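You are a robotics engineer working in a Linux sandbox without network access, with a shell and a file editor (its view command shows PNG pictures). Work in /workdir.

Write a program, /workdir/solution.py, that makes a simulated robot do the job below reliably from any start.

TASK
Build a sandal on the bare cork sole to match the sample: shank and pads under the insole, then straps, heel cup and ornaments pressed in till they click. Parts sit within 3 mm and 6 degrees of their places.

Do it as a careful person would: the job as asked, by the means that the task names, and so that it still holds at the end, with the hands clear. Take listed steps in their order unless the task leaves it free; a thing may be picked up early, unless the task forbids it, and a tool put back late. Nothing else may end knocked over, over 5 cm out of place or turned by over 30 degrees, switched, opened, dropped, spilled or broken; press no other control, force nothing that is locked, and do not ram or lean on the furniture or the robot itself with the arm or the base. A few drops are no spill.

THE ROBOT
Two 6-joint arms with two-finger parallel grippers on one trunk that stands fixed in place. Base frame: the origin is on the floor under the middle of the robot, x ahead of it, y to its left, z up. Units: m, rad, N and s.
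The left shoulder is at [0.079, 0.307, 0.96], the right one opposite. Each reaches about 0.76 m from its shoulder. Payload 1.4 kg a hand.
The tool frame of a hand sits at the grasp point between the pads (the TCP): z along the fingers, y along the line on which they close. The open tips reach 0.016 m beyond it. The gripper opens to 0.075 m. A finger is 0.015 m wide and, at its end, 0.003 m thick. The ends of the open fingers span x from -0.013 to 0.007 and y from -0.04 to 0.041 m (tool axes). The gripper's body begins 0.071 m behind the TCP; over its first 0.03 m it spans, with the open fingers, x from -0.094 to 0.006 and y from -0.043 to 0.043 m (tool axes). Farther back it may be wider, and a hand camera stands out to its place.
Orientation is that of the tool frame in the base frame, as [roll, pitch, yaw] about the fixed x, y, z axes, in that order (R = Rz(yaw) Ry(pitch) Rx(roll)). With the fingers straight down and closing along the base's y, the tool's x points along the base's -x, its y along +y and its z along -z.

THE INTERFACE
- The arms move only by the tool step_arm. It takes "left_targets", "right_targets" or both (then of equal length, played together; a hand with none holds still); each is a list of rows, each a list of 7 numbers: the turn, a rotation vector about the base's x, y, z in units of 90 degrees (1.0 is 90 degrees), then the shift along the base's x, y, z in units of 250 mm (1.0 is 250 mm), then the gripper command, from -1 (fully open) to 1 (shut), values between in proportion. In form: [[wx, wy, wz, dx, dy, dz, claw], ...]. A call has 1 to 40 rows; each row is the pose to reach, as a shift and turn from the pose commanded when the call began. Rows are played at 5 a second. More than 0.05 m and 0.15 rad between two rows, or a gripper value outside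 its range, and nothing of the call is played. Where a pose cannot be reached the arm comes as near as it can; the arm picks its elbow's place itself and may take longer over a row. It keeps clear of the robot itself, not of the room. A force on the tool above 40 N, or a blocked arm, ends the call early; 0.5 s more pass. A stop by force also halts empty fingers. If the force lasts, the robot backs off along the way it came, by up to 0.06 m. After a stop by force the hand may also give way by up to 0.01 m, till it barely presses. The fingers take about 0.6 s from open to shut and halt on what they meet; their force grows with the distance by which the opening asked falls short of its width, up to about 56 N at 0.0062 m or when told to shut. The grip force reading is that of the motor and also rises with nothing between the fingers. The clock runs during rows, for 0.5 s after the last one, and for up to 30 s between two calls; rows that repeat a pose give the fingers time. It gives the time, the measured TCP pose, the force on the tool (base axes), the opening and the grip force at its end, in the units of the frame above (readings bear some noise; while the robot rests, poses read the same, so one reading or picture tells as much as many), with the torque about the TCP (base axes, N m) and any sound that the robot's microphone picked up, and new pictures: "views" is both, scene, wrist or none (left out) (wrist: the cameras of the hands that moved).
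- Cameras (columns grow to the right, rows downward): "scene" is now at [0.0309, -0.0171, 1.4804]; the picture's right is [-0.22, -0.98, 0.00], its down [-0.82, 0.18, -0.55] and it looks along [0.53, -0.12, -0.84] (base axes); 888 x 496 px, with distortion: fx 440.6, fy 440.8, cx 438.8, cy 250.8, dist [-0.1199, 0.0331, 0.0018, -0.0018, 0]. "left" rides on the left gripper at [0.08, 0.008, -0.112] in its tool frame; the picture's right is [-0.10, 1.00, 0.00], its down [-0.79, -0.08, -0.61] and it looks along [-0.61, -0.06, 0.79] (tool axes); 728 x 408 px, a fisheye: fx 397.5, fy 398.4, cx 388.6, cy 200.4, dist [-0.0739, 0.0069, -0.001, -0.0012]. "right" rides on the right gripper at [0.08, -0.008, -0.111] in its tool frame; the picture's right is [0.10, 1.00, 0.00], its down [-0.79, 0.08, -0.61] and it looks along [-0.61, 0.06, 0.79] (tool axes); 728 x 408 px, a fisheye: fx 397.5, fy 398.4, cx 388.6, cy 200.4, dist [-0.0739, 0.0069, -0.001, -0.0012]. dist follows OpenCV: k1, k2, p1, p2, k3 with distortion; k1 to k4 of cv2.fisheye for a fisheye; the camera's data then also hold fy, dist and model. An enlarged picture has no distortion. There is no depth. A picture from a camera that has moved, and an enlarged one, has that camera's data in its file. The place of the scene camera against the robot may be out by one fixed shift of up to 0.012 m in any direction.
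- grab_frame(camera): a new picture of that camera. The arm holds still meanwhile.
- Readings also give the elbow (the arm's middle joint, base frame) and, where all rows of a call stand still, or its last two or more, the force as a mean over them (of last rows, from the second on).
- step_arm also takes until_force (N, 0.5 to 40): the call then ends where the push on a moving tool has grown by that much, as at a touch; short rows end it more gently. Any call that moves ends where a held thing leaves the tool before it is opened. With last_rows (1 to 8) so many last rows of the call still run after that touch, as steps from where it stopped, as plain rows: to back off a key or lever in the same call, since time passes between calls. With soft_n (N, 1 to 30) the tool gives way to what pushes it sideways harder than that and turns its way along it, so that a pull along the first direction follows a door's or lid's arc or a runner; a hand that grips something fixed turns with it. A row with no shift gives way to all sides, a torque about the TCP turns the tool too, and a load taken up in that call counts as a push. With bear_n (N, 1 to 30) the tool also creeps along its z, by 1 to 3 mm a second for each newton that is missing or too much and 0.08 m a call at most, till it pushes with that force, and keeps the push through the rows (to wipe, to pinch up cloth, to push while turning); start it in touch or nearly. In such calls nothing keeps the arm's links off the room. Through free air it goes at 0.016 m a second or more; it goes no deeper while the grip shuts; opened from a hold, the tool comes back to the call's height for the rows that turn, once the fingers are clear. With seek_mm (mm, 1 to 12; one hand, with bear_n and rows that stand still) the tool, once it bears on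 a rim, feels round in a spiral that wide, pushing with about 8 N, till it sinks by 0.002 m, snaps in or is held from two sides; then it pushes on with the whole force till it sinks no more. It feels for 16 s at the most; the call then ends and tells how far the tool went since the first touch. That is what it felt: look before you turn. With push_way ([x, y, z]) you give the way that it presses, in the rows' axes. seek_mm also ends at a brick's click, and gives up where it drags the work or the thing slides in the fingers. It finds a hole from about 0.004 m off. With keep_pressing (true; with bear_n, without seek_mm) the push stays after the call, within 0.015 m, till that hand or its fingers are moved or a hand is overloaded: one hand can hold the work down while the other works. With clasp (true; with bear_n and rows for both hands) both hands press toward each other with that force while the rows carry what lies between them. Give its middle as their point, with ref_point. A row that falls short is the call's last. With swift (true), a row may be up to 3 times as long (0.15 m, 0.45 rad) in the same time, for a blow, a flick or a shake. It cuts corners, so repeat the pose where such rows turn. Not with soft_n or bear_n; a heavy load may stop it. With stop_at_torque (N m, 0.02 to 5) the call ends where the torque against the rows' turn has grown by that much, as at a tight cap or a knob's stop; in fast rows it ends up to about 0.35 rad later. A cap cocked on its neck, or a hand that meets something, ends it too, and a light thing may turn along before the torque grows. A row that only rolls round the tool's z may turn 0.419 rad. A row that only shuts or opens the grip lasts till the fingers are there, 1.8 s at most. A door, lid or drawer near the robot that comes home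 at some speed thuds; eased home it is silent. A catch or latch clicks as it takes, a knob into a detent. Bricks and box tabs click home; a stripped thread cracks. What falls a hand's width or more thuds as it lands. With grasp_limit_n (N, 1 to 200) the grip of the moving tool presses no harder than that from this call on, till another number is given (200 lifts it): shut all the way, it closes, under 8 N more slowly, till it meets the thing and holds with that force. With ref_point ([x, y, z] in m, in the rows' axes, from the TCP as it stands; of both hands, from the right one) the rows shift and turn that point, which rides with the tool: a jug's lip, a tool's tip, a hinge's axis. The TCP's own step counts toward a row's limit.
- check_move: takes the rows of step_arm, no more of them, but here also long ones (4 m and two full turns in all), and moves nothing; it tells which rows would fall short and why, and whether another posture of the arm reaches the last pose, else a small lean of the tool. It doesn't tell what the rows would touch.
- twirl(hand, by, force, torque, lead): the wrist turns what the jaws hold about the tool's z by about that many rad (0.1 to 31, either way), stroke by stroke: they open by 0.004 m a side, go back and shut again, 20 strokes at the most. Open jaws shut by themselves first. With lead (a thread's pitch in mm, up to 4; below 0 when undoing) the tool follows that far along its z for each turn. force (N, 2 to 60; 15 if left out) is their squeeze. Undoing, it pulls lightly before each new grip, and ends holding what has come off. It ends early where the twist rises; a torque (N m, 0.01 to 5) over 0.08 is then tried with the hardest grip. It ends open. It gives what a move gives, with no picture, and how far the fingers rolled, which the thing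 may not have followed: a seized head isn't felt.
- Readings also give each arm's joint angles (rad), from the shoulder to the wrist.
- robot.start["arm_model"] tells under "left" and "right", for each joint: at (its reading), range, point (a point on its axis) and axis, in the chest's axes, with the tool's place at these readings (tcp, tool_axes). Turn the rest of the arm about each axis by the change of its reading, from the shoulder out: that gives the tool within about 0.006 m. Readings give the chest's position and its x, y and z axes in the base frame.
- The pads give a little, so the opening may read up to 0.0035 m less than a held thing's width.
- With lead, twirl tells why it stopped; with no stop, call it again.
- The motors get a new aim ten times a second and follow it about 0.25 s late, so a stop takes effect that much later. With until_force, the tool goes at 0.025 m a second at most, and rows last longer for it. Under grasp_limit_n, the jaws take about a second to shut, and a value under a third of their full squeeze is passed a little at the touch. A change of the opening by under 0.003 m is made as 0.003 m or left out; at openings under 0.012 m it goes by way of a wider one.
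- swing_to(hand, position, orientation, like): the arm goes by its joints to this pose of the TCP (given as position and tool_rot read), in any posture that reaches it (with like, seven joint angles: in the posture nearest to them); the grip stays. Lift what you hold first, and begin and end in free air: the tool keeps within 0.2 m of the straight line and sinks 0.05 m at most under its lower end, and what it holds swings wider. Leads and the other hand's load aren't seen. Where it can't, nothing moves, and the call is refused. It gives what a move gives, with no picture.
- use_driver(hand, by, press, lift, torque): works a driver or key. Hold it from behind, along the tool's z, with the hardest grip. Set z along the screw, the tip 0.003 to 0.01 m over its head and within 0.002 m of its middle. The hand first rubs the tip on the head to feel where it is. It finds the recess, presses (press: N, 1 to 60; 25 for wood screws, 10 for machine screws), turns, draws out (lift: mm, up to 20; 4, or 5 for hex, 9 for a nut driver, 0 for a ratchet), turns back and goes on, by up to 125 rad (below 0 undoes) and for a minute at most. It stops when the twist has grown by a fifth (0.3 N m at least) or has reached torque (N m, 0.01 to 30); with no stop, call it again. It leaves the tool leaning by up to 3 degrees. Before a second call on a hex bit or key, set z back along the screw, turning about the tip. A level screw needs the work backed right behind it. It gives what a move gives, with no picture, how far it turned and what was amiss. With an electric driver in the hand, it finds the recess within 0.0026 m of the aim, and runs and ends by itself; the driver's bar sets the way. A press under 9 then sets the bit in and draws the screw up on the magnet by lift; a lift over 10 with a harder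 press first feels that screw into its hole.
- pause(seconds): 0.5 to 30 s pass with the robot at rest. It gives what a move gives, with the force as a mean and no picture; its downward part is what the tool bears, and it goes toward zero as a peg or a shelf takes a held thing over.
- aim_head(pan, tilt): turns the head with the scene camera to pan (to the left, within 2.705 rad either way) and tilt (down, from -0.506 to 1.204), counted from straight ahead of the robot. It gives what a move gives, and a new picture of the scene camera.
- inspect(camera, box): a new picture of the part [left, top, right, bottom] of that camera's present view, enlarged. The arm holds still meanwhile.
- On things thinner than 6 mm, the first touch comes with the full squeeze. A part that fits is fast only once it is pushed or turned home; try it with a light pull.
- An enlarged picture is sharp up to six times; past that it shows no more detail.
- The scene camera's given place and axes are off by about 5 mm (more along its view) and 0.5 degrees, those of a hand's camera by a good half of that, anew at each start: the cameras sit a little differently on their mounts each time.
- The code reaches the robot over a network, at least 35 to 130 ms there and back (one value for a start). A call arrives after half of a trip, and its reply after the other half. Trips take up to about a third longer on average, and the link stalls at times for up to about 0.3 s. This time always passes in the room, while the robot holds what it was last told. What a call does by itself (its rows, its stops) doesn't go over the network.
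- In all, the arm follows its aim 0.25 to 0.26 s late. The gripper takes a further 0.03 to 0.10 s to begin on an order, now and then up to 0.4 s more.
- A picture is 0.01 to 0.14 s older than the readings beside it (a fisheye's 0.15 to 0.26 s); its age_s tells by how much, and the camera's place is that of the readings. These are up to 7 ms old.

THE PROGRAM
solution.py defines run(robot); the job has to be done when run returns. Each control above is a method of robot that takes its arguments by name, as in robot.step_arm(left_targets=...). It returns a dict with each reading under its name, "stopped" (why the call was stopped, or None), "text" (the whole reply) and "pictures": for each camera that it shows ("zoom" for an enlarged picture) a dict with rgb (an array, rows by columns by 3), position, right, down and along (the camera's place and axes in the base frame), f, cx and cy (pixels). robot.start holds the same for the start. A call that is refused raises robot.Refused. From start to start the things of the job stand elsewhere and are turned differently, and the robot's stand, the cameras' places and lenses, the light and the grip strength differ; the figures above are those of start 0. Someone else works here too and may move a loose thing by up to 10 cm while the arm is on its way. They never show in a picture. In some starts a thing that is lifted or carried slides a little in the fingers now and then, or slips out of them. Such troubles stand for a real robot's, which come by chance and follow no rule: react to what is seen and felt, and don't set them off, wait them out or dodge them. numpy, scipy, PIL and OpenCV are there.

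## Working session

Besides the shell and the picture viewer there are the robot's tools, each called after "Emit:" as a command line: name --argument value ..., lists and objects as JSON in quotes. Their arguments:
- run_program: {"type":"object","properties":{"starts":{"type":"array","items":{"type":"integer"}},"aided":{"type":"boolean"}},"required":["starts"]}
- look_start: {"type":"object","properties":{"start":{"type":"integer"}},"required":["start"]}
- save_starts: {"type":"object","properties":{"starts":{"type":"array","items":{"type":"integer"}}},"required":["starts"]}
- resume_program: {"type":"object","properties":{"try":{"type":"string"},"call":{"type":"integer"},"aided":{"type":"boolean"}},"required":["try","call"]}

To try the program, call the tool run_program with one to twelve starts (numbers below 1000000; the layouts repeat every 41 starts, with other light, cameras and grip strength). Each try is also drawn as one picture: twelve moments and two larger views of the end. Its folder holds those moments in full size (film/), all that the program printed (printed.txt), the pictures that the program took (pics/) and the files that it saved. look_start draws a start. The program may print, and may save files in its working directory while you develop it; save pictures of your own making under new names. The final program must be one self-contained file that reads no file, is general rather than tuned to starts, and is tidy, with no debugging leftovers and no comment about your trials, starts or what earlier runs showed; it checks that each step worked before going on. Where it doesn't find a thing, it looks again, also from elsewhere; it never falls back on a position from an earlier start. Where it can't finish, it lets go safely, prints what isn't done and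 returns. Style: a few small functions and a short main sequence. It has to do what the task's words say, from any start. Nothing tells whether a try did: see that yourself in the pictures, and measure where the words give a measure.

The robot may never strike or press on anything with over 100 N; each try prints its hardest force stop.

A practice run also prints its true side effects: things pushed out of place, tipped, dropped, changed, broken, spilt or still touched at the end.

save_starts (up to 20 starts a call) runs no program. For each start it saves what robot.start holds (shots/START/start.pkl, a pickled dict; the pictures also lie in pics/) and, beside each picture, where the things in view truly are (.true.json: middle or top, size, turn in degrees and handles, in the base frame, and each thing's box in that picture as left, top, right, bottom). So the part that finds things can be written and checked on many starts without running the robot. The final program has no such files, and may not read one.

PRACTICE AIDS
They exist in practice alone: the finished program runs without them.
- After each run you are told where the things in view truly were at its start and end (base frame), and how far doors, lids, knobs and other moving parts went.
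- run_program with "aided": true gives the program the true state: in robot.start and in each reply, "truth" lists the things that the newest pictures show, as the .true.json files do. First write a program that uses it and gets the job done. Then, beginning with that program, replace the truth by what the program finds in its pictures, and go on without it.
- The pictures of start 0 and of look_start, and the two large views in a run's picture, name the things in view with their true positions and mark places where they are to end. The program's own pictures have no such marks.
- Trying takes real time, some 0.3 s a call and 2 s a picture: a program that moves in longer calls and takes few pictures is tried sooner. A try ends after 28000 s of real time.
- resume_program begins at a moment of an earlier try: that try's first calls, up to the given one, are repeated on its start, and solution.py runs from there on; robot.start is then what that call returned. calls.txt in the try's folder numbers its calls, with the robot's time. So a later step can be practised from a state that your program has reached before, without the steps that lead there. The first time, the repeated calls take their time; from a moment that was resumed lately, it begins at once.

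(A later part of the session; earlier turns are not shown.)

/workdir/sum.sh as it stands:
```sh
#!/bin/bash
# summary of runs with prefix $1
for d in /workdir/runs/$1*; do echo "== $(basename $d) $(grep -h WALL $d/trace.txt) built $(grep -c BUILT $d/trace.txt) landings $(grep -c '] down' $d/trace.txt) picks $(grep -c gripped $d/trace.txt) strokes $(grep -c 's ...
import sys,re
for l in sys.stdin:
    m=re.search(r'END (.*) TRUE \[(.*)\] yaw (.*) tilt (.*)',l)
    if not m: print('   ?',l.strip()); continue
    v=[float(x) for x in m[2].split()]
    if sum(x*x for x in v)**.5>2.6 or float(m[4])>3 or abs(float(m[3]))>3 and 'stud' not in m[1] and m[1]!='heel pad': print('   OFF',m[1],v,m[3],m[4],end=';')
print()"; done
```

Emit:
run_program --starts '[41,50,54,58,61,68,48,45]' --aided true

```text
start 41: the program ran to its end; ended at 1509 s after 799 calls; force stops 0; side effects: none; picture: runs/063_start41/film.png
truly, at the start (base frame, m): cork sole middle [0.569, -0.141, 0.757], turned -180.0 degrees; shoe shank middle [0.586, 0.181, 0.755], turned -157.0 degrees; heel pad middle [0.698, 0.248, 0.744], turned 167.0 degrees; forefoot pad middle [0.513, 0.262, 0.744], turned -31.0 degrees; leather insole middle [0.44, 0.148, 0.756], turned 174.0 degrees; heel cup middle [0.467, -0.15, 0.763], turned 0.0 degrees; toe strap middle [0.549, -0.358, 0.749], turned 146.0 degrees; wide strap middle [0.453, -0.045, 0.757], turned -147.0 degrees; instep strap middle [0.441, -0.559, 0.753], turned 77.0 degrees; small dome stud middle [0.449, -0.228, 0.747], turned 29.0 degrees; sandal buckle middle [0.673, -0.518, 0.762], turned 172.0 degrees; large dome stud middle [0.617, -0.432, 0.747], turned -72.0 degrees; insole rest middle [0.441, 0.15, 0.747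], turned -96.0 degrees; shank block middle [0.586, 0.181, 0.746], turned -67.0 degrees
truly, at the end (base frame, m): cork sole middle [0.567, -0.141, 0.757], turned -179.0 degrees; heel pad middle [0.566, -0.051, 0.766], turned -179.0 degrees; leather insole middle [0.567, -0.141, 0.773], turned -180.0 degrees; heel cup middle [0.567, -0.041, 0.793], turned -180.0 degrees; toe strap middle [0.565, -0.215, 0.782], turned -179.0 degrees; wide strap middle [0.569, -0.171, 0.791], turned 0.0 degrees; instep strap middle [0.568, -0.119, 0.802], turned -180.0 degrees; small dome stud middle [0.565, -0.215, 0.802], turned 16.0 degrees; sandal buckle middle [0.569, -0.171, 0.818], turned -179.0 degrees; large dome stud middle [0.568, -0.119, 0.842], turned -43.0 degrees
heel pad: the heel pad does not sit right
heel cup: it slipped out of the fingers
heel cup: the heel cup is not where it was

start 50: the program ran to its end; ended at 1084 s after 476 calls; force stops 0; side effects: none; picture: runs/063_start50/film.png
truly, at the start (base frame, m): cork sole middle [0.533, 0.033, 0.757], turned -177.0 degrees; shoe shank middle [0.507, 0.289, 0.755], turned 157.0 degrees; heel pad middle [0.678, 0.275, 0.744], turned 119.0 degrees; forefoot pad middle [0.605, 0.254, 0.744], turned -142.0 degrees; leather insole middle [0.409, 0.303, 0.756], turned 175.0 degrees; heel cup middle [0.402, -0.129, 0.763], turned -131.0 degrees; toe strap middle [0.423, 0.111, 0.749], turned 119.0 degrees; wide strap middle [0.569, -0.191, 0.757], turned 9.0 degrees; instep strap middle [0.435, -0.354, 0.753], turned 64.0 degrees; small dome stud middle [0.539, -0.245, 0.747], turned 114.0 degrees; sandal buckle middle [0.643, -0.371, 0.762], turned 141.0 degrees; large dome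 stud middle [0.49, -0.165, 0.747], turned 4.0 degrees; insole rest middle [0.41, 0.304, 0.747], turned -95.0 degrees; shank block middle [0.507, 0.289, 0.746], turned -113.0 degrees; vacuum flask middle [0.45, -0.77, 1.086], turned 0.0 degrees; ornament stand middle [0.614, -0.348, 0.749], turned -129.0 degrees
truly, at the end (base frame, m): cork sole middle [0.535, 0.034, 0.757], turned -177.0 degrees; shoe shank middle [0.536, 0.051, 0.768], turned 3.0 degrees; heel pad middle [0.532, 0.124, 0.766], turned 158.0 degrees; forefoot pad middle [0.537, -0.02, 0.766], turned -178.0 degrees; leather insole middle [0.535, 0.033, 0.773], turned -177.0 degrees; heel cup middle [0.402, -0.129, 0.763], turned -131.0 degrees; toe strap middle [0.423, 0.111, 0.749], turned 119.0 degrees; wide strap middle [0.569, -0.191, 0.757], turned 9.0 degrees; instep strap middle [0.435, -0.354, 0.753], turned 64.0 degrees; small dome stud middle [0.539, -0.245, 0.747], turned 114.0 degrees; sandal buckle middle [0.643, -0.371, 0.762], turned 141.0 degrees; large dome stud middle [0.49, -0.165, 0.747], turned 4.0 degrees; insole rest middle [0.41, 0.304, 0.747], turned -95.0 degrees
insole: the insole does not sit right
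insole: the hand does not get to the insole
insole: the fingers missed the insole
insole: the hand does not get to the insole
insole: the fingers missed the insole
insole: the fingers missed the insole
insole: the hand does not get to the insole
insole: the insole is not where it was
insole: the hand does not get to the insole
insole: the hand does not get to the insole
Stopped: the insole could not be fitted. Not fitted: insole, toe strap, wide strap, instep strap, heel cup, small stud, buckle, large stud.

start 54: the program ran to its end; ended at 957 s after 431 calls; force stops 0; side effects: none; picture: runs/063_start54/film.png
truly, at the start (base frame, m): cork sole middle [0.45, 0.01, 0.757], turned -180.0 degrees; shoe shank middle [0.412, 0.35, 0.755], turned 168.0 degrees; heel pad middle [0.517, 0.468, 0.744], turned 97.0 degrees; forefoot pad middle [0.382, 0.458, 0.744], turned 74.0 degrees; leather insole middle [0.292, 0.415, 0.756], turned -177.0 degrees; heel cup middle [0.449, -0.325, 0.763], turned -26.0 degrees; toe strap middle [0.244, -0.272, 0.749], turned -128.0 degrees; wide strap middle [0.308, -0.05, 0.757], turned -153.0 degrees; instep strap middle [0.346, -0.315, 0.753], turned -78.0 degrees; small dome stud middle [0.237, -0.201, 0.747], turned -56.0 degrees; sandal buckle middle [0.545, -0.224, 0.762], turned 176.0 degrees; large dome stud middle [0.307, -0.169, 0.747], turned -120.0 degrees; shank block middle [0.412, 0.35, 0.746], turned -102.0 degrees; ornament stand middle [0.508, -0.222, 0.749], turned -94.0 degrees; insole rest middle [0.292, 0.416, 0.747], turned -87.0 degrees; finished sandal middle [0.576, 0.125, 0.795], turned -179.0 degrees
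truly, at the end (base frame, m): cork sole middle [0.453, 0.011, 0.757], turned 180.0 degrees; shoe shank middle [0.454, 0.029, 0.768], turned 0.0 degrees; heel pad middle [0.453, 0.101, 0.766], turned 77.0 degrees; forefoot pad middle [0.452, -0.042, 0.766], turned 1.0 degrees; leather insole middle [0.453, 0.011, 0.773], turned 180.0 degrees; heel cup middle [0.449, -0.325, 0.763], turned -26.0 degrees; toe strap middle [0.244, -0.272, 0.749], turned -128.0 degrees; wide strap middle [0.308, -0.05, 0.757], turned -153.0 degrees; instep strap middle [0.346, -0.315, 0.753], turned -78.0 degrees; small dome stud middle [0.237, -0.201, 0.747], turned -56.0 degrees; sandal buckle middle [0.545, -0.224, 0.762], turned 176.0 degrees; large dome stud middle [0.307, -0.169, 0.747], turned -120.0 degrees; insole rest middle [0.292, 0.416, 0.747], turned -87.0 degrees; vacuum flask middle [0.35, -0.67, 1.086], turned 0.0 degrees; shank block middle [0.413, 0.35, 0.746], turned -102.0 degrees
insole: the insole does not sit right
insole: the fingers missed the insole
insole: the fingers missed the insole
insole: the insole is not where it was
insole: the insole is not where it was
insole: the fingers missed the insole
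insole: the fingers missed the insole
insole: the insole is not where it was
insole: the fingers missed the insole
insole: the hand does not get to the insole
Stopped: the insole could not be fitted. Not fitted: insole, toe strap, wide strap, instep strap, heel cup, small stud, buckle, large stud.

start 58: the program ran to its end; ended at 542 s after 233 calls; force stops 0; side effects: none; picture: runs/063_start58/film.png
truly, at the start (base frame, m): cork sole middle [0.381, 0.194, 0.757], turned -176.0 degrees; shoe shank middle [0.369, 0.43, 0.755], turned -160.0 degrees; heel pad middle [0.179, 0.298, 0.744], turned -18.0 degrees; forefoot pad middle [0.543, 0.408, 0.744], turned 93.0 degrees; leather insole middle [0.263, 0.375, 0.756], turned 177.0 degrees; heel cup middle [0.519, -0.341, 0.763], turned 36.0 degrees; toe strap middle [0.287, -0.09, 0.749], turned 8.0 degrees; wide strap middle [0.309, -0.298, 0.757], turned 60.0 degrees; instep strap middle [0.201, -0.214, 0.753], turned 106.0 degrees; small dome stud middle [0.362, -0.114, 0.747], turned -101.0 degrees; sandal buckle middle [0.542, -0.224, 0.762], turned 180.0 degrees; large dome stud middle [0.373, 0.017, 0.747], turned -110.0 degrees; vacuum flask middle [0.3, -0.67, 1.086], turned 0.0 degrees; insole rest middle [0.263, 0.376, 0.747], turned -93.0 degrees; shank block middle [0.369, 0.43, 0.746], turned -70.0 degrees; ornament stand middle [0.504, -0.224, 0.749], turned -90.0 degrees
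truly, at the end (base frame, m): cork sole middle [0.381, 0.194, 0.757], turned -176.0 degrees; shoe shank middle [0.382, 0.211, 0.768], turned -176.0 degrees; heel pad middle [0.179, 0.298, 0.744], turned -18.0 degrees; forefoot pad middle [0.543, 0.408, 0.744], turned 93.0 degrees; leather insole middle [0.263, 0.375, 0.756], turned 177.0 degrees; heel cup middle [0.519, -0.341, 0.763], turned 36.0 degrees; toe strap middle [0.287, -0.09, 0.749], turned 8.0 degrees; wide strap middle [0.309, -0.298, 0.757], turned 60.0 degrees; instep strap middle [0.201, -0.214, 0.753], turned 106.0 degrees; small dome stud middle [0.362, -0.114, 0.747], turned -101.0 degrees; sandal buckle middle [0.542, -0.224, 0.762], turned 180.0 degrees; large dome stud middle [0.373, 0.017, 0.747], turned -110.0 degrees; vacuum flask middle [0.3, -0.67, 1.086], turned 0.0 degrees; insole rest middle [0.263, 0.376, 0.747], turned -93.0 degrees; shank block middle [0.369, 0.43, 0.746], turned -70.0 degrees; mug middle [0.26, -0.83, 1.007], turned 150.0 degrees
heel pad: the heel pad is nowhere to be seen
heel pad: the heel pad is nowhere to be seen
heel pad: the heel pad is nowhere to be seen
Stopped: the heel pad could not be fitted. Not fitted: heel pad, forefoot pad, insole, toe strap, wide strap, instep strap, heel cup, small stud, buckle, large stud.

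start 61: the program ran to its end; ended at 1072 s after 546 calls; force stops 0; side effects: none; picture: runs/063_start61/film.png
truly, at the start (base frame, m): cork sole middle [0.543, 0.009, 0.757], turned 174.0 degrees; shoe shank middle [0.556, 0.259, 0.755], turned -155.0 degrees; heel pad middle [0.616, 0.507, 0.744], turned -57.0 degrees; forefoot pad middle [0.394, 0.148, 0.744], turned 153.0 degrees; leather insole middle [0.387, 0.324, 0.756], turned -175.0 degrees; heel cup middle [0.457, -0.38, 0.763], turned -123.0 degrees; toe strap middle [0.397, -0.003, 0.749], turned 127.0 degrees; wide strap middle [0.407, -0.265, 0.757], turned -19.0 degrees; instep strap middle [0.62, -0.321, 0.753], turned -157.0 degrees; small dome stud middle [0.383, -0.166, 0.747], turned -109.0 degrees; sandal buckle middle [0.589, -0.201, 0.762], turned 179.0 degrees; large dome stud middle [0.44, 0.047, 0.747], turned 172.0 degrees; ornament stand middle [0.552, -0.2, 0.749], turned -91.0 degrees; insole rest middle [0.387, 0.325, 0.747], turned -85.0 degrees; sample sign middle [0.69, -0.155, 0.765], turned -90.0 degrees; shank block middle [0.556, 0.259, 0.746], turned -65.0 degrees
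truly, at the end (base frame, m): cork sole middle [0.539, 0.009, 0.757], turned 175.0 degrees; heel pad middle [0.547, 0.098, 0.766], turned -94.0 degrees; forefoot pad middle [0.533, -0.045, 0.766], turned 175.0 degrees; leather insole middle [0.539, 0.009, 0.773], turned 175.0 degrees; heel cup middle [0.548, 0.108, 0.793], turned 175.0 degrees; toe strap middle [0.53, -0.065, 0.782], turned -5.0 degrees; wide strap middle [0.537, -0.021, 0.791], turned -5.0 degrees; instep strap middle [0.543, 0.03, 0.802], turned 175.0 degrees; small dome stud middle [0.53, -0.065, 0.802], turned 172.0 degrees; sandal buckle middle [0.537, -0.021, 0.818], turned 175.0 degrees; large dome stud middle [0.543, 0.03, 0.842], turned -167.0 degrees; insole rest middle [0.387, 0.325, 0.747], turned -85.0 degrees; vacuum flask middle [0.45, -0.72, 1.086], turned 0.0 degrees

start 68: the program ran to its end; ended at 1387 s after 646 calls; force stops 0; side effects: none; picture: runs/063_start68/film.png
truly, at the start (base frame, m): cork sole middle [0.515, 0.22, 0.757], turned 93.0 degrees; shoe shank middle [0.665, 0.427, 0.755], turned 156.0 degrees; heel pad middle [0.57, 0.363, 0.744], turned 93.0 degrees; forefoot pad middle [0.633, 0.338, 0.744], turned -86.0 degrees; leather insole middle [0.463, 0.441, 0.756], turned -176.0 degrees; heel cup middle [0.505, 0.072, 0.763], turned -29.0 degrees; toe strap middle [0.411, 0.103, 0.749], turned 113.0 degrees; wide strap middle [0.492, -0.316, 0.757], turned 125.0 degrees; instep strap middle [0.449, -0.152, 0.753], turned -33.0 degrees; small dome stud middle [0.581, -0.251, 0.747], turned 87.0 degrees; sandal buckle middle [0.73, -0.157, 0.762], turned 174.0 degrees; large dome stud middle [0.545, -0.063, 0.747], turned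 -81.0 degrees; insole rest middle [0.464, 0.442, 0.747], turned -86.0 degrees; ornament stand middle [0.692, -0.152, 0.749], turned -96.0 degrees
truly, at the end (base frame, m): cork sole middle [0.513, 0.221, 0.757], turned 93.0 degrees; shoe shank middle [0.53, 0.221, 0.768], turned 93.0 degrees; leather insole middle [0.513, 0.221, 0.773], turned 93.0 degrees; heel cup middle [0.479, 0.005, 0.764], turned -35.0 degrees; toe strap middle [0.439, 0.22, 0.782], turned 93.0 degrees; wide strap middle [0.483, 0.218, 0.791], turned 93.0 degrees; instep strap middle [0.535, 0.221, 0.802], turned 93.0 degrees; small dome stud middle [0.581, -0.251, 0.747], turned 87.0 degrees; sandal buckle middle [0.73, -0.157, 0.762], turned 174.0 degrees; large dome stud middle [0.545, -0.063, 0.747], turned -81.0 degrees; vacuum flask middle [0.5, -0.62, 1.086], turned 0.0 degrees
shank: the shank does not sit right
shank: the fingers missed the shank
heel cup: the heel cup is not where it was
heel cup: the heel cup is nowhere to be seen
heel cup: the heel cup is nowhere to be seen
Stopped: the heel cup could not be fitted. Not fitted: heel cup, small stud, buckle, large stud.

start 48: the program ran to its end; ended at 1072 s after 503 calls; force stops 0; side effects: none; picture: runs/063_start48/film.png
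truly, at the start (base frame, m): cork sole middle [0.476, 0.107, 0.757], turned -178.0 degrees; shoe shank middle [0.553, 0.379, 0.755], turned -177.0 degrees; heel pad middle [0.627, 0.329, 0.744], turned 88.0 degrees; forefoot pad middle [0.304, 0.172, 0.744], turned 118.0 degrees; leather insole middle [0.352, 0.347, 0.756], turned -180.0 degrees; heel cup middle [0.307, -0.165, 0.763], turned -61.0 degrees; toe strap middle [0.372, 0.03, 0.749], turned 75.0 degrees; wide strap middle [0.587, -0.372, 0.757], turned -69.0 degrees; instep strap middle [0.446, -0.422, 0.753], turned -94.0 degrees; small dome stud middle [0.373, -0.052, 0.747], turned -19.0 degrees; sandal buckle middle [0.526, -0.252, 0.762], turned 170.0 degrees; large dome stud middle [0.431, -0.193, 0.747], turned -151.0 degrees; insole rest middle [0.353, 0.349, 0.747], turned -90.0 degrees; vacuum flask middle [0.4, -0.72, 1.086], turned 0.0 degrees; ornament stand middle [0.489, -0.246, 0.749], turned -100.0 degrees; shank block middle [0.553, 0.379, 0.746], turned -87.0 degrees
truly, at the end (base frame, m): cork sole middle [0.475, 0.108, 0.757], turned -178.0 degrees; shoe shank middle [0.476, 0.125, 0.768], turned 2.0 degrees; heel pad middle [0.473, 0.198, 0.766], turned 74.0 degrees; forefoot pad middle [0.476, 0.054, 0.766], turned -179.0 degrees; leather insole middle [0.476, 0.107, 0.773], turned -178.0 degrees; heel cup middle [0.393, 0.209, 0.764], turned 32.0 degrees; toe strap middle [0.475, 0.034, 0.782], turned -178.0 degrees; wide strap middle [0.477, 0.078, 0.791], turned -178.0 degrees; instep strap middle [0.476, 0.13, 0.802], turned -178.0 degrees; small dome stud middle [0.373, -0.052, 0.747], turned -19.0 degrees; sandal buckle middle [0.526, -0.252, 0.762], turned 170.0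 degrees; large dome stud middle [0.431, -0.193, 0.747], turned -151.0 degrees; insole rest middle [0.353, 0.349, 0.747], turned -90.0 degrees; vacuum flask middle [0.4, -0.72, 1.086], turned 0.0 degrees
wide strap: it slipped out of the fingers
heel cup: the heel cup is not where it was
heel cup: it slipped out of the fingers
heel cup: the heel cup is nowhere to be seen
Stopped: the heel cup could not be fitted. Not fitted: heel cup, small stud, buckle, large stud.

start 45: the program ran to its end; ended at 1391 s after 716 calls; force stops 0; side effects: none; picture: runs/063_start45/film.png
truly, at the start (base frame, m): cork sole middle [0.468, 0.121, 0.757], turned -179.0 degrees; shoe shank middle [0.535, 0.368, 0.755], turned -179.0 degrees; heel pad middle [0.629, 0.344, 0.744], turned 153.0 degrees; forefoot pad middle [0.362, 0.176, 0.744], turned -10.0 degrees; leather insole middle [0.36, 0.393, 0.756], turned 176.0 degrees; heel cup middle [0.5, -0.072, 0.763], turned -67.0 degrees; toe strap middle [0.367, -0.145, 0.749], turned 89.0 degrees; wide strap middle [0.342, 0.011, 0.757], turned 39.0 degrees; instep strap middle [0.647, -0.28, 0.753], turned -4.0 degrees; small dome stud middle [0.418, -0.058, 0.747], turned -82.0 degrees; sandal buckle middle [0.548, -0.251, 0.762], turned -157.0 degrees; large dome stud middle [0.4, -0.24, 0.747], turned 87.0 degrees; insole rest middle [0.361, 0.394, 0.747], turned -94.0 degrees; finished sandal middle [0.59, 0.118, 0.795], turned -179.0 degrees; shank block middle [0.535, 0.368, 0.746], turned -89.0 degrees; ornament stand middle [0.513, -0.265, 0.749], turned -67.0 degrees
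truly, at the end (base frame, m): cork sole middle [0.469, 0.122, 0.757], turned 179.0 degrees; shoe shank middle [0.47, 0.14, 0.768], turned -1.0 degrees; forefoot pad middle [0.467, 0.068, 0.766], turned -2.0 degrees; leather insole middle [0.469, 0.122, 0.773], turned 179.0 degrees; heel cup middle [0.471, 0.222, 0.793], turned 178.0 degrees; toe strap middle [0.465, 0.048, 0.782], turned -1.0 degrees; wide strap middle [0.47, 0.092, 0.791], turned 179.0 degrees; instep strap middle [0.471, 0.144, 0.802], turned 179.0 degrees; small dome stud middle [0.465, 0.048, 0.802], turned -53.0 degrees; sandal buckle middle [0.47, 0.092, 0.818], turned -1.0 degrees; large dome stud middle [0.471, 0.144, 0.842], turned 34.0 degrees; insole rest middle [0.361, 0.394, 0.747], turned -94.0 degrees; vacuum flask middle [0.4, -0.67, 1.086], turned 0.0 degrees; flask cup middle [0.4, -0.67, 1.192], turned 0.0 degrees
toe strap: the toe strap is not where it was
buckle: the buckle is not where it was
large stud: it slipped out of the fingers
large stud: it slipped out of the fingers
```

```bash
cd /workdir && ./sum.sh 063 4 && cat src/70_bench.py
```

```text
== 063_start41 [799] WALL 1308 MB 509 built 11 landings 16 picks 21 strokes 13
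[243] TROUBLE the heel pad does not sit right
[641] TROUBLE it slipped out of the fingers
[653] TROUBLE the heel cup is not where it was

== 063_start45 [716] WALL 1298 MB 489 built 11 landings 16 picks 21 strokes 0
[227] TROUBLE the toe strap is not where it was
[550] TROUBLE the buckle is not where it was
[644] TROUBLE it slipped out of the fingers
[671] TROUBLE it slipped out of the fingers

== 063_start48 [503] WALL 1007 MB 442 built 7 landings 8 picks 16 strokes 3
[281] TROUBLE it slipped out of the fingers
[410] TROUBLE the heel cup is not where it was
[460] TROUBLE it slipped out of the fingers
[502] TROUBLE the heel cup is nowhere to be seen
   OFF heel cup [-79.3, 1.8, -29.1] 30.0 91;   OFF small stud [-102.2, -85.8, -54.6] -21.0 0;   OFF buckle [48.3, -330.0, -54.9] -12.0 0;   OFF large stud [-45.2, -323.2, -94.6] 27.0 0;
== 063_start50 [476] WALL 979 MB 440 built 3 landings 5 picks 7 strokes 8
[281] TROUBLE the insole does not sit right
[303] TROUBLE the hand does not get to the insole
[326] TROUBLE the fingers missed the insole
[350] TROUBLE the hand does not get to the insole
   OFF toe strap [-113.5, 151.2, -33.2] -64.0 90;   OFF wide strap [30.8, -195.0, -34.1] 6.0 90;   OFF instep strap [-100.9, -410.2, -49.2] 61.0 90;   OFF heel cup [-128.6, -262.2, -30.1] 46.0 90;   OFF small stud [2.5, -204.8, -54.6] -69.0 0;   OFF buckle [104.8, -375.0, -54.9] -42.0 0;   OFF large stud [-45.9, -221.2, -94.6] 1.0 0;
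== 063_start54 [431] WALL 907 MB 433 built 3 landings 4 picks 9 strokes 11
[283] TROUBLE the insole does not sit right
[297] TROUBLE the fingers missed the insole
[314] TROUBLE the fingers missed the insole
[328] TROUBLE the insole is not where it was
   OFF toe strap [-206.6, -208.8, -33.2] 52.0 90;   OFF wide strap [-146.6, -30.9, -34.1] 27.0 90;   OFF instep strap [-109.0, -348.1, -49.2] -78.0 90;   OFF heel cup [-4.8, -435.2, -30.1] -26.0 90;   OFF small stud [-213.6, -137.8, -54.6] -56.0 0;   OFF buckle [90.4, -204.9, -54.9] -4.0 0;   OFF large stud [-148.0, -202.1, -94.6] 60.0 0;
== 063_start58 [233] WALL 533 MB 453 built 1 landings 1 picks 1 strokes 0
[158] TROUBLE the heel pad is nowhere to be seen
[200] TROUBLE the heel pad is nowhere to be seen
[232] TROUBLE the heel pad is nowhere to be seen
   OFF heel pad [-196.3, 13.7, -22.6] -22.0 0;   OFF forefoot pad [158.6, 268.0, -22.6] 89.0 0;   OFF insole [-118.0, 181.0, -17.1] -7.0 0;   OFF toe strap [-96.8, -209.8, -33.2] 4.0 90;   OFF wide strap [-75.7, -462.1, -34.1] 56.0 90;   OFF instep strap [-180.5, -430.2, -49.2] -78.0 90;   OFF heel cup [144.1, -634.1, -30.1] 32.0 90;   OFF small stud [-21.8, -233.8, -54.6] 75.0 0;   OFF buckle [157.3, -388.1, -54.9] -4.0 0;   OFF large stud [-8.5, -199.2, -94.6] 66.0 0;
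== 063_start61 [546] WALL 1082 MB 514 built 11 landings 15 picks 16 strokes 0

== 063_start68 [646] WALL 1197 MB 487 built 7 landings 10 picks 14 strokes 10
[166] TROUBLE the shank does not sit right
[177] TROUBLE the fingers missed the shank
[542] TROUBLE the heel cup is not where it was
[599] TROUBLE the heel cup is nowhere to be seen
   OFF heel cup [-133.2, -220.4, -29.1] 52.0 91;   OFF small stud [142.2, -470.5, -54.6] -6.0 0;   OFF buckle [247.0, -374.8, -54.9] 81.0 0;   OFF large stud [9.8, -283.1, -94.6] 6.0 0;


# ---------------------------------------------------------------- the bench

class Bench:
    """The hands, and what is known of where things are."""

    def __init__(self, robot):
        self.rig = Rig(robot)
        self.hands = [Hand(self.rig, side) for side in ("left", "right")]
        self.table, self.poses, self.built, self.strayed = None, {}, (), set()
        self.correction = np.eye(4)

    def solid(self, name):
        return sandal(self.built) if name == "sole" else SOLIDS[name]

    def things(self, *without):
        return [(self.solid(name), T) for name, T in self.poses.items() if name not in without]

    def room(self, *without):
        sunk = {name: shift(0, 0, -0.002 if name in ("block", "rest", "stand") else 0) @ T for name, T in self.poses.items()}
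        return Room(self.table, [(self.solid(name), T) for name, T in sunk.items() if name not in without])

    def in_view(self, hand, *without):
        """What the hand's camera may see besides these things."""
        near = [(solid, T) for solid, T in self.things(*without) if np.linalg.norm(T[:3, 3] - hand.tool[:3, 3]) < 0.35]
        held = [(SOLIDS[hand.held], hand.tool @ hand.hold)] if hand.held and hand.held not in without else []
        return near + held + [(fingers(round(hand.width, 1)), hand.tool)]

    def park(self, hand):
        goal = TUCKED + [1.1 * hand.outward, 0, 0, 0, 0, 0]
        if np.abs(hand.joints - goal).max() > 0.1:
            hand.go(*(route(hand, goal, self.room()) if self.poses else [np.r_[hand.joints[0], goal[1:]], goal]))

    def travel(self, hand, goal):
        """Takes a hand to these joint positions, with the other out of the way."""
        self.park(self.hands[hand is self.hands[0]])
        load = apply(hand.hold, few(SOLIDS[hand.held].skin[0])) if hand.held else None
        hand.go(*route(hand, goal, self.room(), load))


def overview(bench):
    """The table as seen from straight above, put together from enlarged pictures of the head's camera."""
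    for hand in bench.hands:
        bench.park(hand)
    lens = bench.rig("aim_head", pan=0.0, tilt=1.0)["pictures"]["scene"]
    shots = []
    for xs, ys in itertools.product(((0.12, 0.34), (0.33, 0.57), (0.56, 0.9)), ((-0.72, -0.23), (-0.24, 0.24), (0.23, 0.72))):
        corners = np.array(list(itertools.product(xs, ys, [TABLE_Z])))
        pixels = np.clip(raw_pixels(lens, apply(inv(Picture(lens).T), corners)), 0, lens["rgb"].shape[1::-1])
        box = np.r_[pixels.min(0), pixels.max(0)].astype(int).tolist()
        shots.append(bench.rig("inspect", camera="scene", box=box)["pictures"]["zoom"])
    return top_view(shots)


def loose(bench):
    return [name for name in SEATS if name not in bench.built]


def note(bench, found):
    """Takes down the poses of things that were found, and of the supports that some of them lie on."""
    for name, T in found.items():
        if perched(name, T):
            bench.poses[name] = T
            continue
        bench.poses[name] = T = settled(name, T)
        if name in SUPPORTS and T[2, 3] > TABLE_Z + 0.006 and name != "buckle":
            bench.poses.setdefault(SUPPORTS[name][0], raised(T, -SUPPORTS[name][1]))


def wanted(bench):
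    """The solids of all things that should be on the table."""
    held = [hand.held for hand in bench.hands]
    return {name: bench.solid(name) for name in ("sole", "sample", "stand", "sign", *loose(bench)) if name not in held}


def survey(bench, least=0.015):
    """Finds what the head's camera shows; what has not moved by so much keeps the place that is known for it."""
    view = overview(bench)
    if bench.table is None:
        bench.table = find_table(view)
    back = inv(bench.correction)
    found = Finder(view, bench.table + back[:2, 3]).search(wanted(bench), {name: back @ T for name, T in bench.poses.items()})
    for name, T in found.items():
        T = settled(name, bench.correction @ T)
        if name not in bench.poses or unseated(name, T, bench.poses[name]) > least:
            note(bench, {name: T})


def scan(bench, spot):
    """Looks down on a spot with a hand's camera for things that are missing, also on top of others."""
    room = bench.room()
    ways = [(unit(spot - (hand.forward(joints) @ hand.mount)[:3, 3])[2], hand, joints)
            for hand in bench.hands for joints in viewpoints(hand, room, spot, 0.25, 0.33, 0.12)]
    if ways:
        _, hand, joints = min(ways, key=lambda way: way[0])
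        hand.opening = OPEN
        bench.travel(hand, joints)
        picture = hand.look(spot + level(oblong(0.3, 0.3), 0))
        review(bench, hand, picture, list(bench.poses), 0.025)
        missing = {name: solid for name, solid in wanted(bench).items() if name not in bench.poses}
        found = Finder(picture, bench.table, bench.in_view(hand)).search(missing, {})
        trace("scan", spot * 100, {n: (middle_of(n, T) * 1e3).round() for n, T in found.items()})
        note(bench, found)


def fit_mount(hand, views):
    """Corrects the place of the hand's camera by where it shows the fingers: views are pictures with their openings."""
    T, info = np.eye(4), belief(np.eye(4), hand.mount, [0.002] * 3 + [0.005] * 3)
    for reach in (30, 20, 12, 8, 5, 3, 3):
        H, g = info.copy(), info @ gap(np.eye(4), T)
        for picture, width in views:
            picture = picture.placed(hand.mount)
            outline = Outline(picture, fingers(round(width, 1)), T)
            J, (offset, power) = slopes(picture, outline, T), outline.measure(picture, reach)
            w = np.clip(power / 0.6, 0, 1) ** 2 * ~outline.plain * (outline.points[:, 2] > -0.025) * min(1, outline.spacing / 12)
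            w /= ((1 + (offset / (0.5 * reach)) ** 2) * 0.25 * reach) ** 2
            H, g = H + J.T @ (w[:, None] * J), g + J.T @ (w * offset)
        T = nudged(T, np.linalg.solve(H, g))
    hand.mount = inv(T) @ hand.mount


def fit_offsets(bench, sightings, guess):
    """Joint offsets and the sole's pose that agree with all sightings: hand, joint readings, sole in the camera's frame."""
    def sole(x):
        return shift(*x[12:14], 0) @ guess @ pose(turn(2, x[14]))

    def errors(x):
        for hand, offsets in zip(bench.hands, x[:12].reshape(2, 6)):
            hand.adjust(offsets.copy())
        gaps = [gap(hand.forward(joints + hand.offsets) @ hand.mount @ seen, sole(x)) for hand, joints, seen in sightings]
        spreads = np.repeat([0.0015, 0.005] * len(gaps) + [0.01, 0.04] * 2 + [0.012], 3)
        return np.r_[np.ravel(gaps), x] / spreads

    x = least_squares(errors, np.zeros(15), loss="soft_l1", f_scale=2).x
    bench.poses["sole"] = sole(x)
    return errors(x)


def sight_sole(bench, hand):
    """Fits the sole, whose place is only roughly known, to a picture that shows the fingers too."""
    T, solid, own = bench.poses["sole"], bench.solid("sole"), bench.in_view(hand)[-1:]
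    picture = hand.look(np.r_[apply(T, solid.points), apply(hand.tool, fingers(hand.opening).points)])
    fit = Fit([(picture, own)], solid, T, belief(T, picture.T, [0.02] * 3 + [0.06] * 3), (30, 24, 16, 12, 8, 5, 3, 3),
              swung(picture, solid, T, 0.05, own), 900)
    trace("calibration", hand, picture, solid, fit, T, own)
    return picture, fit


def study(bench, hand, guess, sightings):
    """A hand looks at the sole and its own fingers from several sides. Gives the pictures with their openings."""
    fit_offsets(bench, sightings, guess)
    spots = viewpoints(hand, bench.room(), guess[:3, 3] + TOP * MM * UP, 0.2, 0.34, 0.09)
    apart, views = 10 + hand.forward(spots)[:, 2, 3], []
    for opening in (75, 20, 60, 35, 50, 75, 20, 60, 35):
        hand.opening, goal = opening, spots[apart.argmax()]
        apart = np.minimum(apart, np.linalg.norm((spots - goal) * [1.5, 1, 1, 1, 1, 0.5], axis=1))
        with contextlib.suppress(Trouble):
            bench.travel(hand, goal)
            picture, fit = sight_sole(bench, hand)
            if fit.quality > 0.5:
                views.append((picture.placed(hand.mount), hand.width))
                sightings.append((hand, hand.joints - hand.offsets, inv(picture.T) @ fit.T))
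                fit_offsets(bench, sightings, guess)
        if len(views) == 6:
            break
    return views


def calibrate(bench):
    """Learns where the hands truly are, and does so afresh if the sole was moved meanwhile."""
    for _ in range(3):
        guess, sightings = bench.poses["sole"], []
        views = {hand: study(bench, hand, guess, sightings) for hand in bench.hands}
        bench.poses["sole"] = guess
        survey(bench, 0.005)
        if bench.poses["sole"] is guess:
            break
    for hand in bench.hands:
        if len(views[hand]) < 3:
            raise Trouble("a hand's camera does not make out the sole")
        fit_mount(hand, views[hand])
    trace("residuals", fit_offsets(bench, sightings, guess)[:-15].reshape(-1, 6).std(0))
    moved_by = shift(bench.poses["sole"][:3, 3] - guess[:3, 3])
    bench.poses.update({name: moved_by @ T for name, T in bench.poses.items() if name != "sole"})
    bench.table, bench.correction = bench.table + moved_by[:2, 3], moved_by @ bench.correction


def trace(*what):
    pass


def reaches(picture, T, first, least=3):
    """Ever shorter distances (pixels) over which to look for edges near a pose, from so many millimetres down."""
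    return np.maximum(np.geomspace(first, 0.5, 5) * MM * picture.scale(T[:3, 3]), least)


def doubtful(name, fit, least):
    """Whether a fit is too poor to trust; silver and the buckle's back mirror what is round them, and so show fewer edges."""
    return fit.quality < least * (0.7 if name == "large stud" or name == "buckle" and fit.T[2, 2] < 0.3 else 1)


def best_fit(fits, enough=0.85):
    """The first of these fits that is good enough, or else the best; a later one has to be clearly better."""
    best = None
    for fit in fits:
        best = fit if best is None or fit.quality > best.quality + 0.05 else best
        if best.quality > enough:
            break
    return best


def unevenness(picture, name, T, others):
    """How much the brightness varies where the flat underside of a stud would show."""
    radius, view = SOLIDS[name].high[0] / MM, inv(picture.T)
    points = apply(T, np.concatenate([level(circle(share * radius, n=40), STUD_PIN) for share in (0.5, 0.62, 0.74, 0.86)]) * MM)
    local = apply(view, points)
    depths = [solid.hit(view @ place, local[:, :2] / local[:, 2:])[0] for solid, place in [(SOLIDS[name], T), *others]]
    shown = np.min(depths, 0) > local[:, 2] - 0.3 * MM
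    return np.ptp(np.percentile(picture.read(picture.pixels(points[None, shown]), 0.8)[..., 0], (10, 90))) if shown.any() else 1


def refit(bench, hand, picture, name, reach, doubt=0.0):
    """Fits a thing that lies within reach (metres) of its known place to a hand's picture.
    Where the fit is worse than doubt, the thing may have come to lean on another or fallen over."""
    solid, known, others = bench.solid(name), bench.poses[name], bench.in_view(hand, name)
    middle, eye = middle_of(name, known), picture.T[:3, 3]

    def fitted(T, far=1.0, aloft=False):
        height = 0.005 if aloft else 0.002
        roll = 0.15 if aloft else 0.1 if name == "heel cup" or name not in ARCHES and T[2, 2] < 0.95 or T[2, 2] < -0.5 else 0.012
        weights, own = np.array([reach, reach, 2 * height]) ** -2, middle_of(name, T)
        ray = middle_of(name, swung(picture, solid, T, reach, others[-1:])) - eye
        start = shift(eye + far * ray * ((weights * ray) @ (own - eye)) / ((weights * ray) @ ray) - own) @ T
        prior = belief(T, shift(own), [0.01, 0.01, height, roll, roll, 0.1])
        return Fit([(picture, others)], solid, T, prior, reaches(picture, T, 3.5, 5 if name in STUDS else 3), start)

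    fit = best_fit(fitted(known, far, perched(name, known)) for far in (1, 0.96, 1.04))
    if fit.quality < doubt:
        floors = {0.0, round(max(0, lowest(name, known)), 2)}
        tilted = [fitted(shift(middle) @ pose(prop) @ shift(-middle) @ known, far, True) for prop in PROPS for far in (1, 1.05)]
        fallen = [fitted(lying(name, tilt, *middle[:2], yaw, floor), 1, floor > 0) for floor in floors if name in CARRIERS
                  for tilt in TILTS[name] for yaw in yaws_of(name, tilt, 30)]
        fit = max(fit, *tilted, *fallen, key=lambda f: f.quality + 0.08 * (f is fit) - 0.04 * (f in tilted))
    if doubt and name in STUDS:
        ways = [fit, fitted(fit.T @ pose(turn(0, np.pi), [0, 0, 16.2 * MM]), 1, perched(name, fit.T))]
        dome, pin = sorted(ways, key=lambda f: f.T[:3, 2] @ (middle - eye))
        trace("evenness", dome.quality, pin.quality, unevenness(picture, name, pin.T, others[-1:]) * 100)
        fit = pin if pin.quality - dome.quality > (0.12 if unevenness(picture, name, pin.T, others[-1:]) > 0.09 else -0.12) else dome
    trace(name, hand, picture, solid, fit, known, others)
    return fit


def review(bench, hand, picture, names, reach):
    """Corrects the places of those of these things that a hand's picture shows."""
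    for name in names:
        middle = middle_of(name, bench.poses[name])
        if name not in ("block", "rest") and picture.shows(middle) and np.linalg.norm(middle - picture.T[:3, 3]) < 0.38:
            fit = refit(bench, hand, picture, name, reach)
            if fit.quality > 0.65 and fit.seen > 100:
                note(bench, {name: fit.T})


def watch(bench, hand, name, reach, wide=False):
    """Looks at a loose part and notes where it is; a wide look notes its neighbours too."""
    points = apply(bench.poses[name], SOLIDS[name].points)
    margin = (0.09 if wide else reach) * np.array([[1, 0, 0], [-1, 0, 0], [0, 1, 0], [0, -1, 0]])
    picture = hand.look((few(points)[:, None] + margin).reshape(-1, 3))
    fit = refit(bench, hand, picture, name, reach, 0.88 if name in bench.strayed else 0.65)
    if doubtful(name, fit, 0.45 if name in bench.strayed else 0.55):
        raise Trouble(f"the {name} is not where it was")
    bench.poses[name] = fit.T
    if wide:
        review(bench, hand, picture, [other for other in bench.poses if other != name], reach)
```

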